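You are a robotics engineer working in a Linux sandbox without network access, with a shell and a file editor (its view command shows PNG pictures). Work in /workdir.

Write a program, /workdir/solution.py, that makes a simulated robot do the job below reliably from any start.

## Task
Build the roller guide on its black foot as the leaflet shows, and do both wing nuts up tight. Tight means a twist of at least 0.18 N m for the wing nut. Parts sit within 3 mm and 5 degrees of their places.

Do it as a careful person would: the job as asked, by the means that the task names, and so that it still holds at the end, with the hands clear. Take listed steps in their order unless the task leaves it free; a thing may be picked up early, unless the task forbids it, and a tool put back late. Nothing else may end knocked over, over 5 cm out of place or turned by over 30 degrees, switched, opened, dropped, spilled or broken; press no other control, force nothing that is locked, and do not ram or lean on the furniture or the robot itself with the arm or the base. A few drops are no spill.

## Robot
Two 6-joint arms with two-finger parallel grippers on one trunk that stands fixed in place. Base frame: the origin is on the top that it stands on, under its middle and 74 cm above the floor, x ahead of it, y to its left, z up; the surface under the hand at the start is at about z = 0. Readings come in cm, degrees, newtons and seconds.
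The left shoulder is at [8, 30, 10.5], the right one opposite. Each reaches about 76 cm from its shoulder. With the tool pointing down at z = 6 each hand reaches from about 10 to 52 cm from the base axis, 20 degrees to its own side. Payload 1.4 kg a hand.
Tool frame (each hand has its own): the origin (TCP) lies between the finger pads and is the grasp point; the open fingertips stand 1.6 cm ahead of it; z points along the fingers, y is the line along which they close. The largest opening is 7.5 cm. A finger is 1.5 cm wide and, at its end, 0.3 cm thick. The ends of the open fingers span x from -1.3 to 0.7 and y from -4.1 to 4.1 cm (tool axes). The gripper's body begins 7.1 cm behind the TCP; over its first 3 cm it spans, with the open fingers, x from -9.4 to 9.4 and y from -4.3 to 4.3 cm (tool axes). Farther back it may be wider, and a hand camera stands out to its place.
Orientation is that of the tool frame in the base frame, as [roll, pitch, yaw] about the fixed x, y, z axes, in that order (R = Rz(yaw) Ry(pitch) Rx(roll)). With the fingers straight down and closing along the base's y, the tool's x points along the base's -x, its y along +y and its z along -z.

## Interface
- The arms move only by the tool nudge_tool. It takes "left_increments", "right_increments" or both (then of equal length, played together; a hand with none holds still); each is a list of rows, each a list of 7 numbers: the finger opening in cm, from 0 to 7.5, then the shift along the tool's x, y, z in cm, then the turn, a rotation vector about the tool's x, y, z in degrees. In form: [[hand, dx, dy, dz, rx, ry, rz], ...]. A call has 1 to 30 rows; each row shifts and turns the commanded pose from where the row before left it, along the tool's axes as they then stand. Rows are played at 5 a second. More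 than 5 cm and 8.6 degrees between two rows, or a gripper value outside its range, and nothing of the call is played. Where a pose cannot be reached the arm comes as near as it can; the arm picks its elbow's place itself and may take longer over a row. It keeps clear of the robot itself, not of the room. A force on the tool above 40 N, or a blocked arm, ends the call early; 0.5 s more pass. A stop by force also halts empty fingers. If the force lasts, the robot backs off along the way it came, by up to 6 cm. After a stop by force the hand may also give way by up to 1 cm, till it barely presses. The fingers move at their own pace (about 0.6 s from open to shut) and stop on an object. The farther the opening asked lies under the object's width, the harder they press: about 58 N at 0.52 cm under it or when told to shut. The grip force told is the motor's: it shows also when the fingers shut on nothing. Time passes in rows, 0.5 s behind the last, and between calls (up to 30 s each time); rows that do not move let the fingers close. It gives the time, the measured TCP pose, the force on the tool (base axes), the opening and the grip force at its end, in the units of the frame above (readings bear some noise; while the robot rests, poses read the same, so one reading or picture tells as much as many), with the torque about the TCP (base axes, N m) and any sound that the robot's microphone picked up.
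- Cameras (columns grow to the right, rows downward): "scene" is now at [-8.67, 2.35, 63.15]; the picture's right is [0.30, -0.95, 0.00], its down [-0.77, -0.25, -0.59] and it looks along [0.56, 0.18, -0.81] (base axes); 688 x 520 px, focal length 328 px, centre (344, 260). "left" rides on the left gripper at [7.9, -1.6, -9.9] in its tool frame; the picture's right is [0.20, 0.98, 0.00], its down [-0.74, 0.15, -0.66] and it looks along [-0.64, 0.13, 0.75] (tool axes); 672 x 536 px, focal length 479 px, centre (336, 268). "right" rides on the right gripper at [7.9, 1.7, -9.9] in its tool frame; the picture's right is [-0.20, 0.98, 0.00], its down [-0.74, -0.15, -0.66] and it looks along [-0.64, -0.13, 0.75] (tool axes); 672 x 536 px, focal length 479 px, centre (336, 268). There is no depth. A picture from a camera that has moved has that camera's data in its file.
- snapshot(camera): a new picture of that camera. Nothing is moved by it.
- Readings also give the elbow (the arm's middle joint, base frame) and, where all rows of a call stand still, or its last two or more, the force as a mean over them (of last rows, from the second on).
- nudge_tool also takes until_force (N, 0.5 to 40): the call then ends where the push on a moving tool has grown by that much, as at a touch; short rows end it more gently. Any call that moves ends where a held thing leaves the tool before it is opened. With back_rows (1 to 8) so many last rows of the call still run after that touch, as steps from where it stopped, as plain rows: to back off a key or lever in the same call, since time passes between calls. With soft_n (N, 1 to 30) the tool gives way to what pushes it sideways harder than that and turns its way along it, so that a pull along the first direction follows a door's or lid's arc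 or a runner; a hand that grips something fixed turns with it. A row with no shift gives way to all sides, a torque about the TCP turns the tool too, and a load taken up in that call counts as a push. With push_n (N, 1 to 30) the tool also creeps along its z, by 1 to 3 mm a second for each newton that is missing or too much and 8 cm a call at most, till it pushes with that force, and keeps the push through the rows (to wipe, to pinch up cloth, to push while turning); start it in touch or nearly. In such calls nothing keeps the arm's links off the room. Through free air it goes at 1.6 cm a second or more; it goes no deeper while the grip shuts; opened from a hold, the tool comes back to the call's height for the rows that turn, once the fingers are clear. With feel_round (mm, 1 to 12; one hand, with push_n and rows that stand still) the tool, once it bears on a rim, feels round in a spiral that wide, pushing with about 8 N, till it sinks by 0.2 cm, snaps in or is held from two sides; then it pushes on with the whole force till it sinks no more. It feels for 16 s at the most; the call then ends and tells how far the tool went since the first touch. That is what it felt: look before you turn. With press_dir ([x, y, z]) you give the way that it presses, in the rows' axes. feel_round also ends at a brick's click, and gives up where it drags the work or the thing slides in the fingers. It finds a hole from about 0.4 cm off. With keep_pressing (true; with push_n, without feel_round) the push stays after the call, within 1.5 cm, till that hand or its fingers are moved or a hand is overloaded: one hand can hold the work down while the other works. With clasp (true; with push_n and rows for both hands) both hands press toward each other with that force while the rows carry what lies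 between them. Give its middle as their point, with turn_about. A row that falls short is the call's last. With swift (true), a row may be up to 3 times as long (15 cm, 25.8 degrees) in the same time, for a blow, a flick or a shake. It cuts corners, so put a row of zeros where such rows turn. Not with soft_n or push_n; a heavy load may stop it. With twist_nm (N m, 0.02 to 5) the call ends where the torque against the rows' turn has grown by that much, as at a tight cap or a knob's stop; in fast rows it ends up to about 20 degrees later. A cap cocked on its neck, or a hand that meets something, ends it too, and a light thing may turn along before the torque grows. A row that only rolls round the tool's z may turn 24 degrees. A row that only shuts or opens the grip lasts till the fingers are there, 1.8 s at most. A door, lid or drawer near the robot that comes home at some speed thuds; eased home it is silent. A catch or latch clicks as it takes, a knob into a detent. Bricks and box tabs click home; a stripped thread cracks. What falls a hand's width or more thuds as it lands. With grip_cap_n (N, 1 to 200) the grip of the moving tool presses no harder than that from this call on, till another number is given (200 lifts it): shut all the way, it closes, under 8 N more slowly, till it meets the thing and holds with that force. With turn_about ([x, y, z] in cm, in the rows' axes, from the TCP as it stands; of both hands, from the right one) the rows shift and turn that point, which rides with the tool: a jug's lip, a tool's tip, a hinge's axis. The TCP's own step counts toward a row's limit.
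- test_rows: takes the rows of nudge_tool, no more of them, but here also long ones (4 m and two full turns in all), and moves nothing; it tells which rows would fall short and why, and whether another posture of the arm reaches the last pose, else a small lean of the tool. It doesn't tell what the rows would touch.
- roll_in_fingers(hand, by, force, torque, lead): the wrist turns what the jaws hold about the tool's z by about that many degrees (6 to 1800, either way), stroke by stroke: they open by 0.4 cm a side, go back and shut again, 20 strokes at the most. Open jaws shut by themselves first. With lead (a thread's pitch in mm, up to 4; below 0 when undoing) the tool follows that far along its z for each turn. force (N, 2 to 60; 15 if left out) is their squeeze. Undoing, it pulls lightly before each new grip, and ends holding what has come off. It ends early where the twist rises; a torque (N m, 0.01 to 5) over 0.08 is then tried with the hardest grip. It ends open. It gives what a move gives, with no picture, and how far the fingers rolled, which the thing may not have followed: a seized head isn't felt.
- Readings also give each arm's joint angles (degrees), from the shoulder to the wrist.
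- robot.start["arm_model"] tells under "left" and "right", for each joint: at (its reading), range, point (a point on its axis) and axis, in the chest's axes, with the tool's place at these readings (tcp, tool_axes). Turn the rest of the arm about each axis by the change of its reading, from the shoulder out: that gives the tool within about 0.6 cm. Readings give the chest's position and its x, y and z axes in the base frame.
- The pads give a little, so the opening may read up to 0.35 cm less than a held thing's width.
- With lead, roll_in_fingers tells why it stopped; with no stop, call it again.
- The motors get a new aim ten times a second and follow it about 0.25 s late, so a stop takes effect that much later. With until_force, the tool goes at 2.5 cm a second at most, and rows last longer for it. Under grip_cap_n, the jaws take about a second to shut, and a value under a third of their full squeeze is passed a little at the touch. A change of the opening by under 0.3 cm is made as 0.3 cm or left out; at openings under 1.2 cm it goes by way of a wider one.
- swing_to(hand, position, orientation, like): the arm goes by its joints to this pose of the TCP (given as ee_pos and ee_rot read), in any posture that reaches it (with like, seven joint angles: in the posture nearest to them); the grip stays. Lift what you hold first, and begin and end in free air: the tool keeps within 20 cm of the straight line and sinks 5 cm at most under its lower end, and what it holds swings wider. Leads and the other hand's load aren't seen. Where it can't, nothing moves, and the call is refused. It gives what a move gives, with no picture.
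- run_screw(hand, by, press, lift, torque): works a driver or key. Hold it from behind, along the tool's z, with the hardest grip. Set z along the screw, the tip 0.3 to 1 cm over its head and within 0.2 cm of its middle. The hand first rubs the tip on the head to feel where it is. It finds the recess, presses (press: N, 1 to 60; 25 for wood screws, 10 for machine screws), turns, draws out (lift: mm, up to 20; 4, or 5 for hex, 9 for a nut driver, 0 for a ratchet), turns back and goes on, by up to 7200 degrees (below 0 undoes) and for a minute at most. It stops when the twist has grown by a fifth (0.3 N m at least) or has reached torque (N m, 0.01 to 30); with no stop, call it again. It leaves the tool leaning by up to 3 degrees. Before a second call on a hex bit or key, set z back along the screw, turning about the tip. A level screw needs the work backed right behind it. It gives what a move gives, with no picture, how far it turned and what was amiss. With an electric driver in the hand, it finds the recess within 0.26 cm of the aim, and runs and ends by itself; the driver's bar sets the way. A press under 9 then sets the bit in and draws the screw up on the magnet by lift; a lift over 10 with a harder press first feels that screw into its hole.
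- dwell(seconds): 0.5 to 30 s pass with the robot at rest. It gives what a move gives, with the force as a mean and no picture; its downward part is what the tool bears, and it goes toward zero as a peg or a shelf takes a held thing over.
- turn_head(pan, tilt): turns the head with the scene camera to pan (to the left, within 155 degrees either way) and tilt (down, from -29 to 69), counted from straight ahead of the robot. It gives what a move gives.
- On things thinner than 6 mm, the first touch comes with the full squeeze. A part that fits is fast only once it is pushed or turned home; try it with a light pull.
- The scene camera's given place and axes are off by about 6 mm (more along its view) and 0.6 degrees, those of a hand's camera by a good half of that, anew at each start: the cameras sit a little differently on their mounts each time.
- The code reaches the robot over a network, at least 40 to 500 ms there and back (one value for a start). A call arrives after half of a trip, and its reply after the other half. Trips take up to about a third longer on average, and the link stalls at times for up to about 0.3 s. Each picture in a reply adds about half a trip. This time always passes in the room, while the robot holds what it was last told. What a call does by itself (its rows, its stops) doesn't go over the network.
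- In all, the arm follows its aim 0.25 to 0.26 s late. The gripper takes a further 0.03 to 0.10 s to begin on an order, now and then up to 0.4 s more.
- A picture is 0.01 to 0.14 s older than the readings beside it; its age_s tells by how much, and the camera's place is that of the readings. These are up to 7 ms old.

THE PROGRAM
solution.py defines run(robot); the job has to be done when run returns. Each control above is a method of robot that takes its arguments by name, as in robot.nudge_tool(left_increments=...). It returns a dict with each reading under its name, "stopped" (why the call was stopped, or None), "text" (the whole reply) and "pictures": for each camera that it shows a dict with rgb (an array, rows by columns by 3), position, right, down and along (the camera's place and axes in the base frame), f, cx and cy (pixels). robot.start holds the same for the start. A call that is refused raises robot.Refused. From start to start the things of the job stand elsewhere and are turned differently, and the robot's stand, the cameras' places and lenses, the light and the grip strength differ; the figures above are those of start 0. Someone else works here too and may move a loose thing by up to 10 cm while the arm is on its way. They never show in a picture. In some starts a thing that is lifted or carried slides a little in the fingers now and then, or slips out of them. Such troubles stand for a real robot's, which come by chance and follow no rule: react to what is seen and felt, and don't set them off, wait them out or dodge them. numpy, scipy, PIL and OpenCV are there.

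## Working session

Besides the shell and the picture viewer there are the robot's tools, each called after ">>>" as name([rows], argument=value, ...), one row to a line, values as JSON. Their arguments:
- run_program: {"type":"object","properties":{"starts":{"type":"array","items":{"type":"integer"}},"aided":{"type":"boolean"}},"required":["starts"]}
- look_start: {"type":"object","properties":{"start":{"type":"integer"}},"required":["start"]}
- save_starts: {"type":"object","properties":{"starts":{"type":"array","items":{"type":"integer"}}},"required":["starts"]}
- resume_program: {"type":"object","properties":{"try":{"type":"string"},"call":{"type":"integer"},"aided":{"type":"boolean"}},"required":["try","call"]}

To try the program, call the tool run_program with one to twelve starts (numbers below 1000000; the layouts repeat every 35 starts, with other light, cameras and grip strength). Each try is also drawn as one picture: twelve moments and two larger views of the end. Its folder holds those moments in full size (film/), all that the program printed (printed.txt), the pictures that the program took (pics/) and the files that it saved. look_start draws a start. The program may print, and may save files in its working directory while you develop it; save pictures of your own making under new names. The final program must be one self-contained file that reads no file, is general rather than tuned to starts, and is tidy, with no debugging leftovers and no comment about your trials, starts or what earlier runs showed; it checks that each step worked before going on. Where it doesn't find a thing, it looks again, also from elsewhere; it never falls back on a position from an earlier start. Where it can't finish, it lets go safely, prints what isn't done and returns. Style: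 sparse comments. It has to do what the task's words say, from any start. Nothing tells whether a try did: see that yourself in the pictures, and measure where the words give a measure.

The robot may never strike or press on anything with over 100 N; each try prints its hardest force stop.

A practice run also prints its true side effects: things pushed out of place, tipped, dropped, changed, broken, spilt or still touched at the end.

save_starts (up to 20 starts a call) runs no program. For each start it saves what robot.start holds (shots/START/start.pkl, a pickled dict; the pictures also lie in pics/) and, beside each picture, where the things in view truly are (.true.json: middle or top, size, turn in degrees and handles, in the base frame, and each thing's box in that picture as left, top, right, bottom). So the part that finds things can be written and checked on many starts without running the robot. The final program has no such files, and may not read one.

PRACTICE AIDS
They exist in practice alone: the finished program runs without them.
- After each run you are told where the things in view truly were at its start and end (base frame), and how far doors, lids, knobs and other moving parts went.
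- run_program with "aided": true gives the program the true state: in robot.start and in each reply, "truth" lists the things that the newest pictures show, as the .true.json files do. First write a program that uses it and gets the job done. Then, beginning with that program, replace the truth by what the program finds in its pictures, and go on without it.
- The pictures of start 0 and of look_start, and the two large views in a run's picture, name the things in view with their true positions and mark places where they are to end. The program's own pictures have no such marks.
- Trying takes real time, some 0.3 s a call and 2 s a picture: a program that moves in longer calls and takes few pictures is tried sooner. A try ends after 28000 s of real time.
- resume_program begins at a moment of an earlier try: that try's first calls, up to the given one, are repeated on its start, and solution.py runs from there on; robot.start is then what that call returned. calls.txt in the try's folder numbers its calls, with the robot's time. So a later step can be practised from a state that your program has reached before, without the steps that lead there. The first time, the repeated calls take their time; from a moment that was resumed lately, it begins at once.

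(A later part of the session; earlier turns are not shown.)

```bash
cd /workdir/dev/src; cat h_spot.py i_plan.py
```

```text
# ---------------------------------------------------------------- finding things

HOLDERS = ("stand", "board", "tray")
ROUND = ("axle", "washer", "bush", "roller", "spacer")
NESTS = {"stand": ("axle", [(x, 0, 0.4) for x in STAND_HOLES]),
         "board": ("washer", [(x, -3, 1.7) for x in BOARD_PEGS]),
         "tray": ("spacer", [(x, 0, 0.8) for x in TRAY_PEGS])}
DECKS = {"foot": FOOT_TOP, "stand": 2.2, "board": 0.8, "tray": 0.8}
Sighting = namedtuple("Sighting", "merit kind pose")


def postures(kind):
    """The ways a thing can rest, each as (pose, the yaws worth trying)."""
    radius, _, length = SHAPES[kind].corners.max(0)
    lying = frame((-length / 2, 0, radius)) @ hinge(1, np.pi / 2)
    half = np.arange(0, 180, 12) * DEG
    if kind == "nut":
        return [(np.eye(4), half), (frame((0, 0.85, 0.68)) @ hinge(0, 100 * DEG), np.r_[half, half + np.pi])]
    if kind == "axle":
        return [(lying, half)]
    if kind in ROUND:
        return [(np.eye(4), np.zeros(1))] + [(lying, half)] * (kind != "washer")
    return [(np.eye(4), np.arange(0, 180, 6) * DEG)]


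def clouds(kind, pose):
    return [apply(pose, solid.corners) for solid in SHAPES[kind].solids]


def over(thing, pose, point):
    """Whether a point lies above the foot or a holder."""
    return np.all(np.abs(apply(inverse(pose), point[None])[0, :2]) < SHAPES[thing].corners.max(0)[:2])


def find_leaflet(picture):
    """The likeliest pose of the leaflet in a scene picture, and its merit."""
    red, blue, light = np.moveaxis(picture.colour - picture.wood, -1, 0)
    woody = ((np.abs(red) < 0.06) & (np.abs(blue) < 0.06) & (light > -0.5)).astype(np.float32)
    edges = (np.hypot(*(norm(slope) for slope in picture.slopes)) > 5 * picture.faint).astype(np.float32)
    printed = np.minimum(cv2.GaussianBlur(edges, (0, 0), 2.5) / 0.4, 1) * (1 - woody)

    def on_sheet(across, heights):
        return np.array([(0.58 * z, y, z) for y in across for z in heights])

    across, heights = np.linspace(-19, 19, 9), np.linspace(2, 24.5, 7)
    cues = ((on_sheet(across, heights), printed, 2), (on_sheet((-24.5, 24.5), heights), printed, -1),
            (on_sheet(across, [0.9]), woody, -1), (on_sheet(across, [0]) - 1.5 * X, woody, 1))
    tries = np.mgrid[20:90:2.5, -60:61:3, -70:71:7].reshape(3, -1).T
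    for step in (1, 0.3, 0):
        poses = inverse(picture.pose) @ frame(tries * (1, 1, 0)) @ hinge(2, tries[:, 2] * DEG)
        merits = sum(weight * sample(image, picture.project(apply(poses, points))).mean(1)
                     for points, image, weight in cues)
        best = tries[merits.argmax()]
        tries = best + step * np.mgrid[-3:3:9j, -3:3:9j, -7:7:9j].reshape(3, -1).T
    return merits.max(), standing(*best[:2], 0, best[2] * DEG)


def locate_leaflet(pictures):
    """The leaflet's pose from the picture that shows it best, drawn to its edges."""
    (_, pose), picture = max(((find_leaflet(picture), picture) for picture in pictures), key=lambda entry: entry[0][0])
    shape, cov = SHAPES["leaflet"], np.diag(slack(2.5, 0.3, 1.0, 4) ** 2)
    expected = inverse(picture.pose) @ pose
    guesses = search(picture, shape, expected, cov, np.ones(picture.size[::-1], np.float32), np.random.default_rng(0))
    fit = max((Fit(picture, shape, expected, cov, [], guess) for _, guess in guesses + [(0, expected)]),
              key=lambda fit: fit.score)
    pose = picture.pose @ fit.pose if fit.score > 0.5 else pose
    return standing(*pose[:2, 3], 0, heading(pose))


def swollen(mask, cells):
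    disc = cv2.getStructuringElement(cv2.MORPH_ELLIPSE, (2 * cells + 1,) * 2)
    return cv2.dilate(mask.astype(np.uint8), disc) > 0


class TopView:
    """A picture laid onto the table's plane, in which things are spotted by their silhouettes."""

    CELL = 0.15

    def __init__(self, picture, camera, low, high, screens=()):
        self.eye, self.low = camera[:3, 3], np.asarray(low, float)
        cells = np.dstack(np.meshgrid(*(np.arange(a, b, self.CELL) for a, b in zip(low, high)), [0.0]))
        seen = apply(inverse(camera), cells)
        pixels = picture.project(seen)
        self.shown = picture.inside(pixels, 0) & (seen[..., 2] > 2)
        for solid, to_solid in screens:
            self.shown[self.shown] = ~solid.hides(apply(to_solid, seen[self.shown]), to_solid[:3, 3], 0.25)
        colour = sample(picture.colour - picture.wood.astype(np.float32), pixels)
        change = colour
        for scale in ((0.08, 0.08, 0.5), (0.05, 0.06, 0.2)):
            woody = (norm(change / scale) < 1) & self.shown
            weight = woody[..., None].astype(np.float32)
            sums = cv2.blur(np.dstack([colour * weight, weight]), (45, 45))
            change = colour - sums[..., :3] / (sums[..., 3:] + 0.02)
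        red, blue, light = np.moveaxis(change, -1, 0)
        self.odd = (norm(change / (0.06, 0.07, 0.22)) > 1) | ~self.shown
        self.blue = blue - red > 0.48
        self.orange = (red > 0.15) & (red > -0.55 * blue)
        self.gold = (blue < -0.14) & ~self.orange
        self.black = (light < -0.55) & (blue > 0.05) & ~swollen(self.blue, 2)
        self.grey = self.odd & ~swollen(self.blue | self.orange | self.gold, 2)
        self.white = self.odd & (light > -0.05) & ~self.gold

    def cells(self, points):
        reach = self.eye[2] / np.maximum(self.eye[2] - points[..., 2:], 3)
        return ((self.eye + (points - self.eye) * reach)[..., :2] - self.low) / self.CELL

    def paint(self, canvas, clouds, corner=0, grow=0):
        """Draw the silhouettes of clouds of points."""
        for points in clouds:
            hull = cv2.convexHull((16 * (self.cells(points) - corner)).astype(np.int32))
            cv2.fillConvexPoly(canvas, hull, 1, shift=4)
            if grow:
                cv2.polylines(canvas, [hull], True, 1, int(2 * grow / self.CELL), shift=4)
        return canvas

    def silhouette(self, clouds, grow=0):
        return self.paint(np.zeros(self.shown.shape, np.uint8), clouds, grow=grow) > 0

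    def hide(self, clouds, grow):
        self.shown &= ~self.silhouette(clouds, grow)

    def place(self, cell, height):
        """The point at a height that is seen in front of a cell."""
        return self.eye + (np.r_[self.low + self.CELL * cell, 0] - self.eye) * (1 - height / self.eye[2])

    def matches(self, kind, mask, cell, scope, decks):
        """For each way a thing may rest near a cell, how much of a mask it explains, and the sighting."""
        shape = SHAPES[kind]
        rim = int(max(0.6, 0.25 * shape.radius) / self.CELL)
        for rest, yaws in postures(kind):
            middle = apply(rest, shape.middle[None])[0, 2]
            deck = max([DECKS[thing] for thing, pose in decks
                        if over(thing, pose, self.place(cell, DECKS[thing] + middle))], default=0)
            spot = frame(self.place(cell, deck + middle) - middle * Z)
            half = int(norm(self.cells(apply(spot @ rest, shape.corners)) - cell).max() * 1.15) + rim
            size = (2 * (half + scope) + 1,) * 2
            shown, filled = (cv2.getRectSubPix(np.pad(image, 1).view(np.uint8), size, (cell + 1).tolist(), None, cv2.CV_32F)
                             for image in (self.shown, mask & self.shown))
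            for yaw in yaws:
                pose = spot @ hinge(2, yaw) @ rest
                stamp = self.paint(np.zeros((2 * half + 1,) * 2, np.float32), clouds(kind, pose), cell - half)
                hits, area, near = (cv2.matchTemplate(image, pattern, cv2.TM_CCORR) for image, pattern in
                                    ((filled, stamp), (shown, stamp), (filled, np.float32(swollen(stamp, rim)))))
                merits = hits / (np.maximum(area, 0.5 * area + 0.4 * stamp.sum()) + near - hits)
                _, merit, _, best = cv2.minMaxLoc(merits)
                shift = self.place(cell + best - scope, deck + middle) - self.place(cell, deck + middle)
                merit -= 0.07 * (lean(rest) > 1)
                yield merit ** 2 * hits[best[::-1]], Sighting(merit, kind, frame(shift) @ pose)

    def spot(self, kinds, seeds, mask, areas, least, decks=()):
        """Things that fill the mask around those blobs of seeds whose area lies in a range."""
        _, labels, stats, _ = cv2.connectedComponentsWithStats((seeds & self.shown).view(np.uint8))
        sizes = stats[:, 4] * self.CELL ** 2
        found = []
        for label in np.flatnonzero((sizes > areas[0]) & (sizes < areas[1])):
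            blob = (labels == label) & seeds
            around = swollen(blob, 11) & ~swollen(blob, 5)
            if (~self.odd | self.blue)[around].mean() < 0.55 or blob[[0, -1]].any() or blob[:, [0, -1]].any():
                continue
            while (blob & self.shown).sum() * self.CELL ** 2 > areas[0]:
                cells = np.argwhere(blob & self.shown)[:, ::-1]
                cell, scope = cells.mean(0).round(), int(0.3 * np.ptp(cells, axis=0).max()) + 8
                matches = [match for kind in kinds for match in self.matches(kind, mask, cell, scope, decks)]
                _, best = max(matches, key=lambda match: match[0])
                covered = self.silhouette(clouds(best.kind, best.pose), 0.45)
                if best.merit < least or not (covered & blob & self.shown).any():
                    break
                found.append(best)
                blob &= ~covered
                if best.kind not in DECKS:
                    self.shown &= ~covered
        return found

    def big_things(self):
        """The foot and the holders."""
        laden = swollen(self.blue | self.gold | self.orange, 2)
        found = self.spot(["foot"], self.black, self.odd & ~self.blue, (30, 400), 0.6)
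        found += self.spot(HOLDERS, self.blue, laden, (20, 500), 0.5)
        for k, (merit, kind, pose) in enumerate(found):
            if kind == "board":
                pose = max(pose, pose @ hinge(2, np.pi), key=lambda T: self.gold[self.silhouette(
                    [apply(T @ frame(nest), SHAPES["washer"].corners) for nest in NESTS[kind][1]])].sum())
                found[k] = Sighting(merit, kind, pose)
        return found

    def parts(self, decks):
        """The parts on the table and on the decks, each given as (kind, pose)."""
        found = []
        for thing, pose in decks:
            kind, nests = NESTS.get(thing, (None, ()))
            for nest in nests:
                cloud = clouds(kind, pose @ frame(nest))
                cells = self.silhouette(cloud) & self.shown
                filling = self.gold if kind == "washer" else self.odd & ~self.blue
                merit = filling[cells].sum() / (cells.sum() + 20)
                if merit > (0.3 if thing == "tray" else 0.15):
                    found.append(Sighting(merit, kind, pose @ frame(nest)))
                    self.hide(cloud, 0.45)
        turned = ~swollen(~swollen(self.orange | self.white, 4), 3)
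        found += self.spot(["roller", "bush"], self.orange, turned, (0.8, 40), 0.4, decks)
        found += self.spot(["washer"], self.gold, self.gold, (2, 20), 0.45, decks)
        for thing, pose in decks:
            self.hide(clouds(thing, pose), 0.75)
        found += self.spot(["rail"], self.grey, self.grey, (20, 150), 0.55)
        return found + self.spot(["spacer", "nut", "axle"], self.grey, self.grey, (1.1, 25), 0.45)
# ---------------------------------------------------------------- choosing grasps

# A seat's heights: the top of its pin, the narrow mouth, where the part is let go and where it rests.
Seat = namedtuple("Seat", "kind x top mouth release rest")
SEATS = ([Seat("axle", x, FOOT_TOP, FOOT_TOP, 0.45, 0.4) for x in SOCKETS]
         + [Seat("washer", x, 5.8, 5.8, 4.4, 1.6) for x in SOCKETS]
         + [Seat("bush", x, 5.8, 5.8, 4.0, 1.9) for x in SOCKETS]
         + [Seat("roller", x, 5.8, 4.7, 3.4, 1.9) for x in SOCKETS]
         + [Seat("spacer", x, STUD_TOP, STUD_TOP, 5.0, 1.6) for x in STUDS]
         + [Seat("rail", 0.0, STUD_TOP, STUD_TOP, 4.8, 4.8)]
         + [Seat("nut", x, STUD_TOP, STUD_TOP, 6.1, 6.0) for x in STUDS])
# For each part: how high on it the pads lie, how much higher for a leaning hand, and its width there.
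GRIPS = {"axle": (3.7, 1.0, 0.8), "washer": (0.0, 0, 2.4), "bush": (1.3, 0.9, 1.4), "roller": (1.0, 0.9, 3.2),
         "spacer": (1.6, 1.0, 1.3), "rail": (0.9, 0, 3.0), "nut": (0.55, 0, 1.3)}
OVER_PINS, NUT_OPENING = 7.6, 5.0
SPINS = np.arange(0, 360, 15) * DEG
TILTS = np.r_[-65:45:5, 45:66:2.5] * DEG
STROKE_TILTS = np.array([0, 6, -6, 12, -12]) * DEG
Transfer = namedtuple("Transfer", "cost arm flip grasp width opening goal")
Stroke = namedtuple("Stroke", "ease tilt low high")


def upright(pose):
    return lean(pose) < 45 * DEG


def flips(kind, pose):
    """The frames in which a part looks alike; a lying tube can be stood on either end."""
    if kind not in ROUND or upright(pose):
        return [np.eye(4)]
    return [np.eye(4), frame(SHAPES[kind].corners[:, 2].max() * Z) @ hinge(0, np.pi)]


def grasps(kind, pose, tilt, along):
    """Tool poses in a part's frame that pinch it with level jaws, so far off its axis; and the width."""
    height, higher, width = GRIPS[kind]
    height += higher * np.clip(abs(tilt) / (20 * DEG) - 1.75, 0, 1) * upright(pose)
    spins = SPINS if kind in ROUND else np.array([0, np.pi])
    if not upright(pose):
        spins = np.arctan2(-pose[2, 1], -pose[2, 0]) + np.array([0, np.pi])
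        if kind == "nut":
            height, width = 1.3, 3.2
    tools = pose @ frame((along, 0, height)) @ pointing(spins, tilt) @ frame(-PAD)
    floor = apply(pose, SHAPES[kind].corners)[:, 2].min()
    if kind == "washer" and floor > FOOT_TOP + 0.05:
        floor = 0
    lift = (floor + 0.13 - apply(tools, finger_corners(width))[..., 2].min(1)).clip(0)
    return inverse(pose) @ raised(tools, lift)[lift < 0.65], width


def above(tools, height):
    """Tool poses higher up, and drawn back the more, the more they lean."""
    return frame(height * (Z - 0.25 * tools[..., :3, 2] * (1, 1, 0))) @ tools


def awkwardness(arm, q):
    """A cost for postures that twist the wrist or lie near the end of a joint's range."""
    room = arm.room(q)
    costs = (q[..., 4] / (60 * DEG)) ** 2 + (q[..., 5] / (120 * DEG)) ** 2 + (2 - room / (6 * DEG)).clip(0) ** 2
    return np.where(room > 2.5 * DEG, costs, np.inf)


def cheapest(arm, stages, opening, obstacles, least, doubt=0.0, bound=np.inf):
    """Of several ways, each a row of tool poses, the index and cost of the best. Doubt shuffles them."""
    best = None
    if stages.size:
        q = arm.reach(stages)
        costs = awkwardness(arm, q).max(1) + doubt * np.random.default_rng(int(100 * doubt)).random(len(q))
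        for k in np.argsort(costs):
            if costs[k] >= bound:
                break
            space = clearance(arm, q[k], opening, obstacles).min()
            cost = costs[k] + 1.5 * max(2.2 - space, 0) ** 2
            if space > least and cost < bound:
                best, bound = k, cost
    return best, bound


def seat_poses(foot, seat):
    """The poses in which a part may be let go at its seat."""
    return foot @ standing(seat.x, 0, seat.release) @ hinge(2, SPINS[::12] if seat.kind == "rail" else SPINS)


def putting(goals, grasp):
    """For each goal, the tool's poses at it, part way up and clear of the pins."""
    heights = np.outer(np.maximum(OVER_PINS - goals[:, 2, 3], 2.5) if goals[0, 2, 3] > 0.1 else
                       np.full(len(goals), 4.0), (0, 0.4, 1))
    return raised((goals @ grasp)[:, None], heights)


def turning(arm, foot, x, height, yaws, tilt):
    """The postures that hold a nut at a height on a stud, with the hand at some yaws."""
    place = apply(foot, np.array([(x, 0, height + GRIPS["nut"][0])]))[0]
    return arm.reach(frame(place) @ pointing(yaws, tilt) @ frame(-PAD))


def plan_stroke(arm, foot, x, obstacles, tilts, least):
    """The tilt with which a hand can give the nut on a stud half a turn, and its least and greatest yaw."""
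    stud = apply(foot, x * X[None])[0] - arm.base
    bearing = np.arctan2(stud[1], stud[0])
    yaws, best = bearing + np.arange(-130, 131, 5) * DEG, None
    for tilt in tilts if norm(stud[:2]) < 48 else ():
        q, higher = (turning(arm, foot, x, height, yaws, tilt) for height in (6.2, 7.4))
        ease = np.minimum(arm.room(q), arm.room(higher)) / (8 * DEG)
        ease[ease > 0] = np.minimum(ease[ease > 0], 0.4 + 2 * (clearance(arm, q[ease > 0], NUT_OPENING, obstacles) - SNUG))
        windows = np.lib.stride_tricks.sliding_window_view(ease, 38).min(1).clip(max=0.8)
        k = np.argmax(windows - 0.02 * np.abs(yaws[:len(windows)] + np.pi / 2 - bearing))
        if windows[k] > (best.ease + 0.1 if best else least):
            spare = np.argmin(np.r_[ease[k:], 0] > min(least, 0.3)) - 1
            best = Stroke(windows[k], tilt, yaws[k], yaws[k + spare])
        if best and best.ease > 0.7:
            break
    return best


def best_transfer(arms, kind, pose, goals, obstacles, doubt=0.0, bound=np.inf):
    """The best way to take a part from a pose to one of its goals, or None.

    Each arm comes with the cost of putting it to work and the tilts that it may use.
    """
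    best = None
    least = max(SNUG - doubt / 3, 0.2)
    options = [(switch + (tilt / (40 * DEG)) ** 2 + abs(along) / 2 + 2 * (play < 1), arm, tilt, along, play)
               for arm, switch, tilts in arms for tilt in tilts for play in (1.6, 0.8)
               for along in ((0, 2, -2) if kind == "rail" else (0,))]
    options.sort(key=lambda option: option[0])
    for (cost, arm, tilt, along, play), flip in itertools.product(options, flips(kind, pose)):
        if cost >= bound:
            break
        holds, width = grasps(kind, pose @ flip, tilt, along)
        tools = pose @ flip @ holds
        k, taking = cheapest(arm, np.stack([tools, above(tools, 2), above(tools, 5)], 1), width + play,
                             obstacles[arm], least, doubt, bound - cost)
        if k is not None:
            j, giving = cheapest(arm, putting(goals, holds[k]), width + 1.4, obstacles[arm], least, 0,
                                 bound - cost - taking)
            if j is not None:
                bound = cost + taking + giving
                best = Transfer(bound, arm, flip, holds[k], width, width + play, goals[j])
    return best
```

```bash
cd /workdir/dev/src; cat j_bench.py
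```

```text
# ---------------------------------------------------------------- the bench

HIGH = np.array([0, -32, 78, 99, 0, 0]) * DEG
PARKED = np.array([115, 10, 60, 90, 0, 0]) * DEG
HEAD_SWEEPS = ([(45, 55), (0, 55), (-45, 55)], [(25, 48), (-20, 48), (70, 62), (-75, 66)])
SURE = 3.0
GOOD = {"nut": 0.5, "leaflet": 0.5}
NUDGE, SHOVE = slack(0.25, 0.01, 0.1, 2), slack(1.2, 0.01, 0.1, 8)


def good(body, fit):
    return fit.score > GOOD.get(body.kind, 0.6)


def merged(sightings):
    """One sighting for each group that shows the same thing, with the merits added up."""
    groups = []
    for sighting in sorted(sightings, key=lambda s: -s.merit):
        reach = 5.0 if sighting.kind in DECKS else 2.4
        group = next((g for g in groups if TINTS[g[0].kind] == TINTS[sighting.kind]
                      and norm(centre(g[0]) - centre(sighting)) < reach), None)
        group.append(sighting) if group else groups.append([sighting])
    for group in groups:
        parties = ([s for s in group if s.kind == leader.kind and upright(s.pose) == upright(leader.pose)]
                   for leader in group)
        party = max(parties, key=lambda members: sum(s.merit ** 3 for s in members))
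        shift = np.mean([centre(s) for s in party], 0) - centre(party[0])
        yield Sighting(sum(s.merit for s in party), party[0].kind, frame(shift * (1, 1, 0)) @ party[0].pose)


def centre(sighting):
    return apply(sighting.pose, SHAPES[sighting.kind].middle[None])[0]


class Bench:
    """The things on the table as far as they are known, and the ways of looking at them."""

    def __init__(self, robot):
        self.robot, self.belief = robot, Belief()
        self.arms = [Arm(robot, name, self.belief) for name in ("left", "right")]
        self.bodies, self.built, self.calibrated = [], [], []
        self.foot = self.leaflet = None
        self.surveys = 0
        for arm in self.arms:
            jaws = self.add("jaws", np.eye(4), slack(0.02, 0.02, 0.1, 0.1), arm)
            view = View(robot.start["pictures"][arm.name], arm, arm.opening)
            fit = view.measure(jaws, [])
            if fit.score > 0.3:
                self.belief.update(view.relative(jaws), fit)
            self.forget(jaws)

    def add(self, kind, pose, sigmas, holder=None, trust=0.0):
        self.bodies.append(Body(self.belief, kind, pose, sigmas, holder, trust))
        return self.bodies[-1]

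    def forget(self, body):
        for child in [other for other in self.bodies if other.holder is body]:
            self.forget(child)
        if body in self.bodies:
            self.bodies.remove(body)
            self.belief.spare.append(body.part)

    def loose(self):
        """The holders and the parts that are neither built in nor held."""
        kept = [self.foot, self.leaflet] + self.built + [arm.load for arm in self.arms]
        return [body for body in self.bodies if body not in kept]

    def obstacles(self, mover, *ignored):
        """Points on the things and on the other arm; with no mover, on all of the robot's stand."""
        points = [apply(body.pose(), BACKDROP if body is self.leaflet else body.shape.skin)
                  for body in self.bodies if body not in ignored and body.holder not in self.arms]
        points += [COLUMN + arm.base * (1, 1, 0) for arm in self.arms if arm is not mover]
        return np.vstack(points + [TRUNK] * (mover is None))

    # ------------------------------------------------------------ moving

    def travel(self, arm, goal, grip=None):
        """Go to a posture, over the things on the table."""
        opening, obstacles = max(arm.opening, grip or 0), self.obstacles(arm)
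        path, margin = route(arm, arm.q, goal, opening, obstacles)
        if margin < -0.3:
            ends = [np.r_[q[0], HIGH[1:]] for q in (arm.q, goal)]
            legs = [route(arm, a, b, opening, obstacles) for a, b in zip([arm.q] + ends, ends + [goal])]
            if min(leg[1] for leg in legs) > margin:
                path, margin = np.vstack([leg[0] for leg in legs]), min(leg[1] for leg in legs)
        if margin < -0.3:
            say('route margin', margin)
        self.move(arm, path, 3.5, grip=grip)

    def move(self, arm, path, pace, **options):
        if not arm.follow(path, pace, **options):
            raise Setback(f"the {arm.name} arm was stopped: {arm.stopped}")

    def rise(self, arm, height, pace=1.5):
        """Lift the hand, drawing it back where it cannot go straight up."""
        start = arm.pose()
        for back in (0, 0.25, 0.6, 1.2):
            way = height * (Z - back * unit((start[:3, 3] - arm.base) * (1, 1, 0)))
            path = arm.line(raised(start, min(height, 2.0)), frame(way) @ start)
            if arm.room(path).min() > min(arm.room(arm.q), 2 * DEG) - DEG:
                break
        else:
            path = arm.lowered(arm.q, np.zeros((1, 3)), start[2, 3] + height)
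        self.move(arm, path, pace)

    def park(self, arm):
        parked = PARKED * (np.sign(arm.base[1]), 1, 1, 1, 1, 1)
        if norm(arm.q - parked) > 10 * DEG:
            high = np.r_[arm.q[0], HIGH[1:]]
            rise = route(arm, arm.q, high, arm.opening, self.obstacles(arm))[0] if self.bodies else high
            self.move(arm, np.vstack([rise, np.r_[parked[0], HIGH[1:]], parked]), 4.0)

    # ------------------------------------------------------------ the scene camera

    def survey(self):
        """Find everything anew, with the arms out of the way."""
        for arm in self.arms:
            self.park(arm)
        pictures = []
        for pan, tilt in HEAD_SWEEPS[self.surveys % 2]:
            self.robot.turn_head(pan=pan, tilt=tilt)
            pictures.append(Picture(self.robot.snapshot(camera="scene")["pictures"]["scene"]))
        self.surveys += 1
        if not self.leaflet:
            self.leaflet = self.add("leaflet", locate_leaflet(pictures), slack(1.2, 0.05, 0.5, 2))
        for body in self.loose():
            self.forget(body)
        tops = [self.table_in(picture) for picture in pictures]
        bigs = [list(filter(self.on_bench, top.big_things())) for top in tops]
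        decks = {s.kind: s for s in sorted(merged(sum(bigs, [])), key=lambda s: s.merit)}.values()
        for deck in decks:
            self.enter(deck._replace(merit=deck.merit / len(tops)), 1.1)
        if not self.foot:
            raise Lost("the foot was not seen")
        parts = []
        for top, own in zip(tops, bigs):
            own = dict(next((s for s in own if s.kind == deck.kind and norm(centre(s) - centre(deck)) < 4), deck)[1:]
                       for deck in decks)
            foot = nearest_twin(own.get("foot", self.foot.pose()), self.foot.pose())
            top.hide([cloud for body in self.built for cloud in clouds(body.kind, foot @ body.local())], 0.9)
            parts += filter(self.on_bench, top.parts(own.items()))
        for part in sorted(merged(parts), key=lambda s: -s.merit):
            self.enter(part._replace(merit=part.merit / len(tops)), 1.1)
        say('survey', *['%s(%.0f,%.0f)%.1f' % (b.kind[:3], *b.middle()[:2], b.trust) for b in self.bodies])

    def table_in(self, picture):
        top = TopView(picture, picture.pose, (-25, -70), (88, 85))
        for arm in self.arms:
            top.hide(arm_clouds(arm, arm.q, arm.opening), 1.2)
        top.hide([solid.corners for solid in POLE], 1.5)
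        top.hide([apply(self.leaflet.pose(), np.array(leaflet(18)))], 1.0)
        return top

    def on_bench(self, sighting):
        place = centre(sighting)
        behind = apply(inverse(self.leaflet.pose()), place[None])[0, 0]
        return -68 < behind < 16 and min(norm(place - arm.base) for arm in self.arms) < 75

    def enter(self, sighting, error):
        """Take a sighting into the list of things."""
        trust, kind, pose = sighting
        if kind == "foot":
            if not self.foot:
                far_end_first = pose if pose[:2, 0] @ (self.arms[0].base - pose[:3, 3])[:2] > 0 else pose @ hinge(2, np.pi)
                self.foot = self.add(kind, far_end_first, slack(error, yaw=4), trust=trust)
            elif not self.foot.trust or norm(centre(sighting) - self.foot.middle()) < 15:
                pose = nearest_twin(pose, self.foot.pose())
                if norm(gap(pose, self.foot.pose()) * (1, 1, 0, 0, 0, 12)) > 3.5:
                    self.foot.reset(pose, slack(1.6, yaw=6))
            return
        for holder in self.bodies:
            nested, nests = NESTS.get(holder.kind, (None, ()))
            for nest in nests if nested == kind and upright(pose) else ():
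                if norm(pose[:3, 3] - apply(holder.pose(), np.array([nest]))[0]) < 2.2 and abs(pose[2, 3] - nest[2]) < 0.1:
                    for twin in [b for b in self.bodies if b.holder is holder and norm(b.local()[:3, 3] - nest) < 1]:
                        self.forget(twin)
                    self.add(kind, frame(nest), slack(0.1, 0.02, 1.0 if kind == "axle" else 0.2), holder, trust)
                    return
        if trust < 0.35 and any(body.trust > trust and norm(apply(body.pose(), body.shape.skin) - centre(sighting)).min()
                                < 1.6 for body in self.loose() if body.kind not in DECKS or pose[2, 3] < 0.75):
            return
        yaw = 30 if kind == "nut" else 12 if not upright(pose) else 0 if kind in ROUND else 5
        body = self.add(kind, pose, slack(error, yaw=yaw), trust=trust)
        if kind in NESTS and sum(part.kind == NESTS[kind][0] for part in self.built) < len(NESTS[kind][1]):
            for nest in NESTS[kind][1]:
                self.enter(Sighting(0.01, NESTS[kind][0], body.pose() @ frame(nest)), error)

    # ------------------------------------------------------------ the hand cameras

    def look(self, arm):
        view = View(self.robot.snapshot(camera=arm.name)["pictures"][arm.name], arm, arm.opening)
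        arm.q = view.q
        return view

    def track(self, view, body, *drifts, wary=False):
        """Learn from a body in a picture; if it fits badly, allow that it has drifted. Gives the fit."""
        fit, drifted = view.measure(body, self.bodies), None
        for drift in drifts:
            if wary or fit.score < 0.75:
                other = view.measure(body, self.bodies, drift)
                if other.score > max(fit.score + 0.07, 0.45) and other.length > 0.6 * fit.length:
                    fit, drifted = other, drift
        before = body.local()
        if fit.score > 0.45 and (body.trust >= SURE or good(body, fit)):
            if drifted is not None:
                body.loosen(drifted)
            self.belief.update(view.relative(body), fit)
            body.trust = SURE
        note(body, fit, before, drifted)
        return fit

    def look_round(self, view, part, radius=13.0):
        """Make sure of the things that stand near a part; the large ones come first."""
        place = part.middle()
        near = [body for body in self.loose() + [self.foot, self.leaflet] if body is not part and (
            body is part.holder or norm(apply(body.pose(), body.shape.skin) - place).min() < radius)]
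        doubtful = []
        for body in sorted(near, key=lambda body: (body is not part.holder, -body.shape.radius)):
            if body.kind in DECKS or body.trust < SURE:
                fit = self.track(view, body, *[NUDGE] * (body.kind in DECKS))
                if body.trust < SURE and fit.share > 0.7 and body.kind in GRIPS and not body.holder:
                    doubtful.append(body)
        return doubtful

    def spot(self, view, place):
        """Enter the loose parts that a hand camera sees around a place."""
        top = TopView(view, view.camera(), place[:2] - 17, place[:2] + 17, view.gripper())
        decks = [(body.kind, body.pose()) for body in self.bodies if body.kind in DECKS]
        top.hide([apply(self.leaflet.pose(), np.array(leaflet(18)))], 1.0)
        top.hide([solid.corners + arm.base * (1, 1, 0) for arm in self.arms for solid in ARM_BASE] + [POLE[0].corners], 1.0)
        top.hide([cloud for body in self.built for cloud in clouds(body.kind, body.pose())], 0.3)
        for sighting in filter(self.on_bench, top.parts(decks)):
            twins = [body for body in self.loose() if TINTS[body.kind] == TINTS[sighting.kind]
                     and norm(body.middle() - centre(sighting)) < 2.8]
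            if all(twin.trust < SURE for twin in twins):
                for twin in twins:
                    self.forget(twin)
                say('spotted', sighting.kind, centre(sighting), sighting.merit)
                self.enter(sighting._replace(merit=1 + sighting.merit), 0.7)

    def viewpoints(self, arm, place, count):
        """Postures, unlike one another, from which the hand camera sees a place."""
        bearing = np.arctan2(*(place - arm.base)[1::-1])
        yaw, pitch, distance = np.array(list(itertools.product(
            (0, 45, -45, 80, -80), (10, 0, 25, 40, 55, -15, -30), (24, 20, 29)))).T
        sight = unit(arm.nominal_mount[:3, 2] + 0.3 * Z + 0.1 * X)
        q = arm.reach(frame(place) @ pointing(bearing + yaw * DEG, pitch * DEG)
                      @ frame(-arm.nominal_mount[:3, 3] - np.outer(distance, sight)))
        free = (arm.room(q) > 4 * DEG) & (apply(arm.true(q), hand_corners(arm, OPEN))[..., 2].min(1) > 8.5)
        space = np.zeros(len(q))
        space[free] = clearance(arm, q[free], OPEN, self.obstacles(arm))
        costs = np.abs(pitch) / 90 + (distance > 25) * 0.4 + (pitch < 0) * 0.5 + 2 * (3.2 - space).clip(0)
        q, costs, chosen = q[space > 1.6], costs[space > 1.6], []
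        for _ in range(min(count, len(q))):
            apart = np.min([norm(q - other) for other in chosen], 0) if chosen else -awkwardness(arm, q)
            chosen.append(q[np.argmax(apart - costs - 99 * (apart == 0) * bool(chosen))])
        for _ in range(len(chosen)):
            yield chosen.pop(int(np.argmin(norm(np.array(chosen) - arm.q)) if _ else 0))

    def ready(self, arm, part):
        """Clear the way for an arm; at its first use, learn its errors by looking at a thing from all round."""
        for other in self.arms:
            if other is not arm:
                self.park(other)
        if arm not in self.calibrated:
            mark = self.foot if norm(self.foot.middle() - arm.base) < 56 else part
            seen = 0
            for q in self.viewpoints(arm, mark.middle() * (1, 1, 0.5), 7):
                self.travel(arm, q, OPEN)
                view = self.look(arm)
                seen += good(mark, self.track(view, mark, SHOVE))
            if seen < 3:
                raise Lost(f"the {mark.kind} is not where it was seen")
            self.calibrated.append(arm)
```

```bash
cd /workdir/dev/src; sed -n 1,290p k_job.py
```

```text
# ---------------------------------------------------------------- moving parts about

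PINCHED = np.array([0.06, 0.03, 0.06, 0.6 * DEG, 1.3 * DEG, 0.6 * DEG])
SLID = np.array([0.1, 0.01, 0.1, 0.3 * DEG, 6 * DEG, 0.3 * DEG])
DEPTH_DOUBT = {"spacer": 0.04, "roller": 0.08}


class Handler(Bench):
    """Takes parts up and sets them down."""

    def __init__(self, robot):
        super().__init__(robot)
        self.stale, self.doubt = True, 0.0

    def recover(self):
        """Get the hands up out of whatever they were doing."""
        for arm in self.arms:
            if arm.load and not self.holds(arm):
                self.forget(arm.load)
                arm.load, self.stale = None, True
            if not arm.load and arm.grip == 0:
                arm.relax()
                arm.set_grip(min(arm.opening + 1.4, OPEN))
            lowest = arm.pose()[2, 3] - (5.5 if arm.load else 1.6)
            if lowest < OVER_PINS - 1:
                self.rise(arm, min(OVER_PINS - lowest, 6.0))

    def holds(self, arm):
        return arm.opening > max(arm.load.width - 0.42, 0.3)

    def candidate(self, kind):
        """The part to go for: a sure and near one, or failing that a thing of its colour."""
        for wanted in (lambda body: body.kind == kind,
                       lambda body: TINTS[body.kind] == TINTS[kind] and body.trust < 0.6 and not body.holder):
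            parts = [body for body in self.loose() if wanted(body) and body.failures < 3]
            if parts:
                return min(parts, key=lambda body: norm(body.middle() - self.arms[0].base) / 100
                           - min(body.trust, 0.3) * 4 + body.failures)
        raise Lost(f"no {kind} was seen")

    def choices(self):
        """The arms, each with the cost of putting it to work."""
        return [(arm, 0.7 * (arm not in self.calibrated) + 0.8 * (abs(arm.q[0]) > 110 * DEG)) for arm in self.arms]

    def stroke(self, arm, foot, x, tilts=STROKE_TILTS, least=0.4):
        return plan_stroke(arm, foot, x, self.obstacles(arm, self.foot, *self.built), tilts, least)

    def plan(self, part, seat):
        """How to take a part to its seat, or else to a free place from which that can be done."""
        obstacles, foot = {arm: self.obstacles(arm, part) for arm in self.arms}, self.foot.pose()
        takers = fitters = [(arm, cost, TILTS) for arm, cost in self.choices()]
        if seat.kind == "nut":
            strokes = {arm: self.stroke(arm, foot, seat.x, least=0.3) for arm in self.arms}
            fitters = [(arm, cost, [strokes[arm].tilt]) for arm, cost in self.choices() if strokes[arm]]
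        goals = seat_poses(foot, seat)
        direct = best_transfer(fitters, part.kind, part.pose(), goals, obstacles, self.doubt)
        if direct or part.kind == "axle":
            return direct
        for spot in self.free_places(part, [fitter[0] for fitter in fitters]):
            yaws, twins = ([0], SPINS) if part.kind in ROUND else (SPINS[:12:2], SPINS[::12])
            poses = [pose @ hinge(2, twins) for pose in spot @ hinge(2, yaws)
                     if best_transfer(fitters, part.kind, pose, goals, obstacles, bound=5.5)]
            relay = poses and best_transfer(takers, part.kind, part.pose(), np.concatenate(poses), obstacles, self.doubt)
            if relay:
                return relay

    def free_places(self, part, fitters):
        """Some free places on the table, handy both from a part and for the arms that would fit it."""
        known = [body.middle() for body in self.bodies] + [arm.base for arm in self.arms]
        hull = ConvexHull(np.array(known)[:, :2]).equations
        places = np.mgrid[8:56:2.5, -40:50:2.5, 0:1].reshape(3, -1).T
        room = KDTree(self.obstacles(None, part) * (1, 1, 0)).query(places)[0] - part.shape.radius
        free = (room > 2.0) & ((places[:, :2] @ hull[:, :2].T + hull[:, 2]).max(1) < -2)
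        taker = min(self.arms, key=lambda arm: norm(part.middle() - arm.base))
        for arm in fitters:
            reach = [norm((places - one.base)[:, :2]) for one in (arm, taker)]
            costs = (np.abs(reach[0] - 31) - 6).clip(0) + 0.7 * (reach[1] - 38).clip(0) + 1.5 * (6 - room).clip(0)
            costs = np.where(free, costs + 0.1 * norm(places - part.middle()), np.inf)
            for _ in range(4):
                k = costs.argmin()
                if costs[k] < np.inf:
                    yield standing(*places[k], np.arctan2(*(places[k] - arm.base)[1::-1]))
                    costs[norm(places - places[k]) < 6] = np.inf

    def fetch(self, seat):
        """Take up a part for a seat, or move one nearer."""
        part = self.candidate(seat.kind)
        part.failures += 1
        transfer = self.plan(part, seat) if part.kind == seat.kind else None
        say('plan', part.kind, part.middle(), *show(transfer))
        for _ in range(4):
            arm = transfer.arm if transfer else min(self.arms, key=lambda arm: norm(part.middle() - arm.base))
            self.ready(arm, part)
            if transfer:
                self.hover(part, transfer)
            else:
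                for q in self.viewpoints(arm, part.middle(), 1):
                    self.travel(arm, q, OPEN)
            part = self.inspect(arm, part, seat.kind)
            transfer = self.plan(part, seat)
            say('replan', *show(transfer))
            if not transfer:
                raise Setback(f"no way to take the {part.kind}")
            step = gap(above(part.pose() @ transfer.flip @ transfer.grasp, 5), arm.pose())
            if transfer.arm is arm and norm(step[:3]) < 2.5 and norm(step[3:]) < 20 * DEG:
                break
        else:
            raise Setback(f"the {part.kind} could not be approached")
        part.reframe(transfer.flip)
        self.clasp(part, transfer)
        self.lift(part, transfer)
        if transfer.goal[2, 3] < 0.1:
            self.set_down(arm, transfer.goal)

    def hover(self, part, transfer):
        goal = transfer.arm.reach(above(part.pose() @ transfer.flip @ transfer.grasp, 5))
        self.travel(transfer.arm, goal, transfer.opening)

    def inspect(self, arm, part, kind):
        """Make sure of a part under the hand, or find one of the wanted kind nearby."""
        view, place = self.look(arm), part.middle()
        doubtful = self.look_round(view, part)
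        found = good(part, self.track(view, part, NUDGE if part.holder else SHOVE))
        if not found and part.holder and part.holder.trust < SURE:
            raise Lost(f"the {part.holder.kind} is not where it was seen")
        for body in doubtful + [part] * (not found):
            self.forget(body)
        if doubtful or not found:
            self.spot(view, place)
        if found and part.kind == kind:
            return part
        for other in sorted(self.loose(), key=lambda body: norm(body.middle() - place)):
            if other.kind == kind and 1 <= other.trust < SURE and good(other, self.track(view, other)):
                return other
        raise Setback(f"no {kind} where one was expected")

    def clasp(self, part, transfer):
        """Go down round a part and shut the fingers on it."""
        def tool():
            return part.pose() @ transfer.grasp

        arm = transfer.arm
        self.move(arm, arm.line(above(tool(), 2.5), tool()), 1.2, grip=transfer.opening)
        for again in (True, True, False):
            if self.track(self.look(arm), part, NUDGE, SHOVE).score < 0.35:
                raise Setback(f"the {part.kind} is not between the fingers")
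            miss = (arm.pose() - tool())[:3, 3]
            say('at grasp', gap(arm.pose(), tool())[:3] * 10)
            if not again or norm(miss / (0.35, 0.35, 0.22)) < 1:
                break
            self.move(arm, arm.line(raised(tool(), 1.0 + norm(miss)), frame(-0.5 * unit(miss) * min(norm(miss), 0.4)) @ tool()), 0.8)
        arm.set_grip(0)
        say('shut', arm.opening, arm.force)
        if not -0.45 < arm.opening - transfer.width < (0.9 if part.kind == "rail" else 0.25):
            raise Lost(f"the fingers did not close on the {part.kind}")

    def lift(self, part, transfer):
        """Lift a part, which the pads have centred and set square; how far off the camera it is stays in doubt."""
        arm, pads = transfer.arm, frame(PAD)
        miss = gap(part.pose() @ transfer.grasp @ pads, arm.pose() @ pads) * (1, 0, 1, 0, 1, 0)
        held = pads @ small(miss) @ inverse(transfer.grasp @ pads)
        sight = unit(apply(held, part.shape.middle[None])[0] - arm.nominal_mount[:3, 3]) * (1, 0, 1)
        part.reset(held, np.vstack([np.diag(PINCHED), np.r_[sight * DEPTH_DOUBT.get(part.kind, 0.18), 0, 0, 0]]), arm)
        arm.load, part.width = part, min(transfer.width, arm.opening + 0.15)
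        self.rise(arm, 4)
        self.check_load(arm, self.look(arm))
        say('in hand', gap(part.local(), inverse(transfer.grasp)) * [10, 10, 10, 57.3, 57.3, 57.3])

    def check_load(self, arm, view):
        """Follow a held part, which may have slid down between the pads."""
        if not self.holds(arm):
            raise Lost(f"the {arm.load.kind} slipped out")
        slide = np.vstack([np.diag(SLID), np.r_[arm.pose()[2, :3] * (0.4, 0, 0.4), 0, 0, 0]])
        if self.track(view, arm.load, slide, wary=True).score < 0.5:
            self.track(view, arm.load, np.vstack([2.5 * slide, np.diag(slack(0.05, 0.05, 8, 8))]))

    def let_go(self, arm, pose, sigmas, holder=None):
        part, arm.load = arm.load, None
        arm.set_grip(arm.opening + 1.5)
        part.reset(pose, sigmas, holder)
        return part

    def set_down(self, arm, goal):
        part = arm.load
        self.travel(arm, arm.reach(raised(goal, 4) @ inverse(part.local())))
        view = self.look(arm)
        self.check_load(arm, view)
        self.look_round(view, part)
        self.move(arm, arm.line(*(raised(goal, z) @ inverse(part.local()) for z in (1.0, -0.2))), 0.6)
        say('set down', part.pose()[:3, 3], arm.force)
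        self.let_go(arm, frame(part.pose()[:3, 3] * (1, 1, 0) + goal[2, 3] * Z, goal[:3, :3]),
                    slack(0.3, yaw=0 if part.kind in ROUND and upright(goal) else 6))
        part.failures = -1
        self.rise(arm, 4)

    def put_aside(self, arm):
        """Set a held part down wherever there is room."""
        part, obstacles = arm.load, self.obstacles(arm)
        for spot, (rest, _) in itertools.product(self.free_places(part, [arm]), postures(part.kind)):
            rolls = SPINS if part.kind in ROUND and not upright(rest) else np.zeros(1)
            goals = (spot @ hinge(2, SPINS)[:, None] @ rest @ hinge(2, rolls)).reshape(-1, 4, 4)
            tools = goals @ inverse(part.local())
            free = apply(tools, finger_corners(part.width))[..., 2].min(1) > -0.2
            k, _ = cheapest(arm, raised(tools[free, None], np.array([0, 4])), part.width + 1.4, obstacles, 0.1)
            if k is not None:
                return self.set_down(arm, goals[free][k])
        raise Setback(f"no room to set the {part.kind} down")


# ---------------------------------------------------------------- the job

PATIENCE = 6
OFFSETS = 0.17 * np.array([(0, 0), (1, 0), (-1, 0), (2, 0), (0.3, 0.9), (0.3, -0.9), (-2, 0), (0, 0), (1.5, 0.8), (1.5, -0.8)])
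PRESS, TWIST = 20.0, 0.55


class Job(Handler):
    def __init__(self, robot):
        super().__init__(robot)
        self.untested = []

    def vacant(self):
        return [seat for seat in SEATS if seat not in [part.seat for part in self.built]]

    def build(self):
        """Work till all is done; after a setback, begin the step anew and a little differently."""
        setbacks = 0
        for _ in range(120):
            try:
                if setbacks:
                    self.recover()
                if self.stale:
                    self.survey()
                    self.stale = False
                if not self.step():
                    return
                setbacks = 0
                keep(self)
            except (Setback, self.robot.Refused) as setback:
                say('SETBACK', setback)
                setbacks += 1
                self.stale |= isinstance(setback, Lost)
                if setbacks > PATIENCE:
                    raise
            self.doubt = 0.6 * setbacks
        raise Setback("too many setbacks")

    def step(self):
        """Do the next thing. False when nothing is left."""
        seat = next(iter(self.vacant()), None)
        holder = next((arm for arm in self.arms if arm.load), None)
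        if holder:
            self.insert(holder, seat)
        elif self.untested and not self.untested[-1].tight:
            self.screw(self.untested[-1])
        elif seat:
            if seat.kind == "nut":
                self.make_room()
            self.fetch(seat)
            holder = next((arm for arm in self.arms if arm.load), None)
            if holder:
                self.insert(holder, seat)
        elif self.untested:
            self.screw(self.untested[0])
        else:
            return False
        return True

    def stand_clear(self):
        self.recover()
        for arm in self.arms:
            if arm.load:
                self.put_aside(arm)
            self.park(arm)

    def check_foot(self, view):
        self.foot.loosen(slack(0.02, 0, 0, 0.1))
        if self.track(view, self.foot, NUDGE, SHOVE).score < 0.45:
            raise Lost("the foot is not where it was")

    def pins(self, seat):
        """The axle that a seat's part must go over, if any."""
        return [part for part in self.built if part.kind == "axle" and part.seat.x == seat.x and seat.kind != "rail"]

    def seat_pose(self, seat, spin, height):
        """The pose of a part on its way to its seat, in line with the axle if there is one."""
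        x, y = next((apply(pin.local(), (seat.mouth - 0.6) * Z[None])[0, :2] for pin in self.pins(seat)), (seat.x, 0))
        return self.foot.pose() @ standing(x, y, height, spin)

    def spin_for(self, arm, seat):
```

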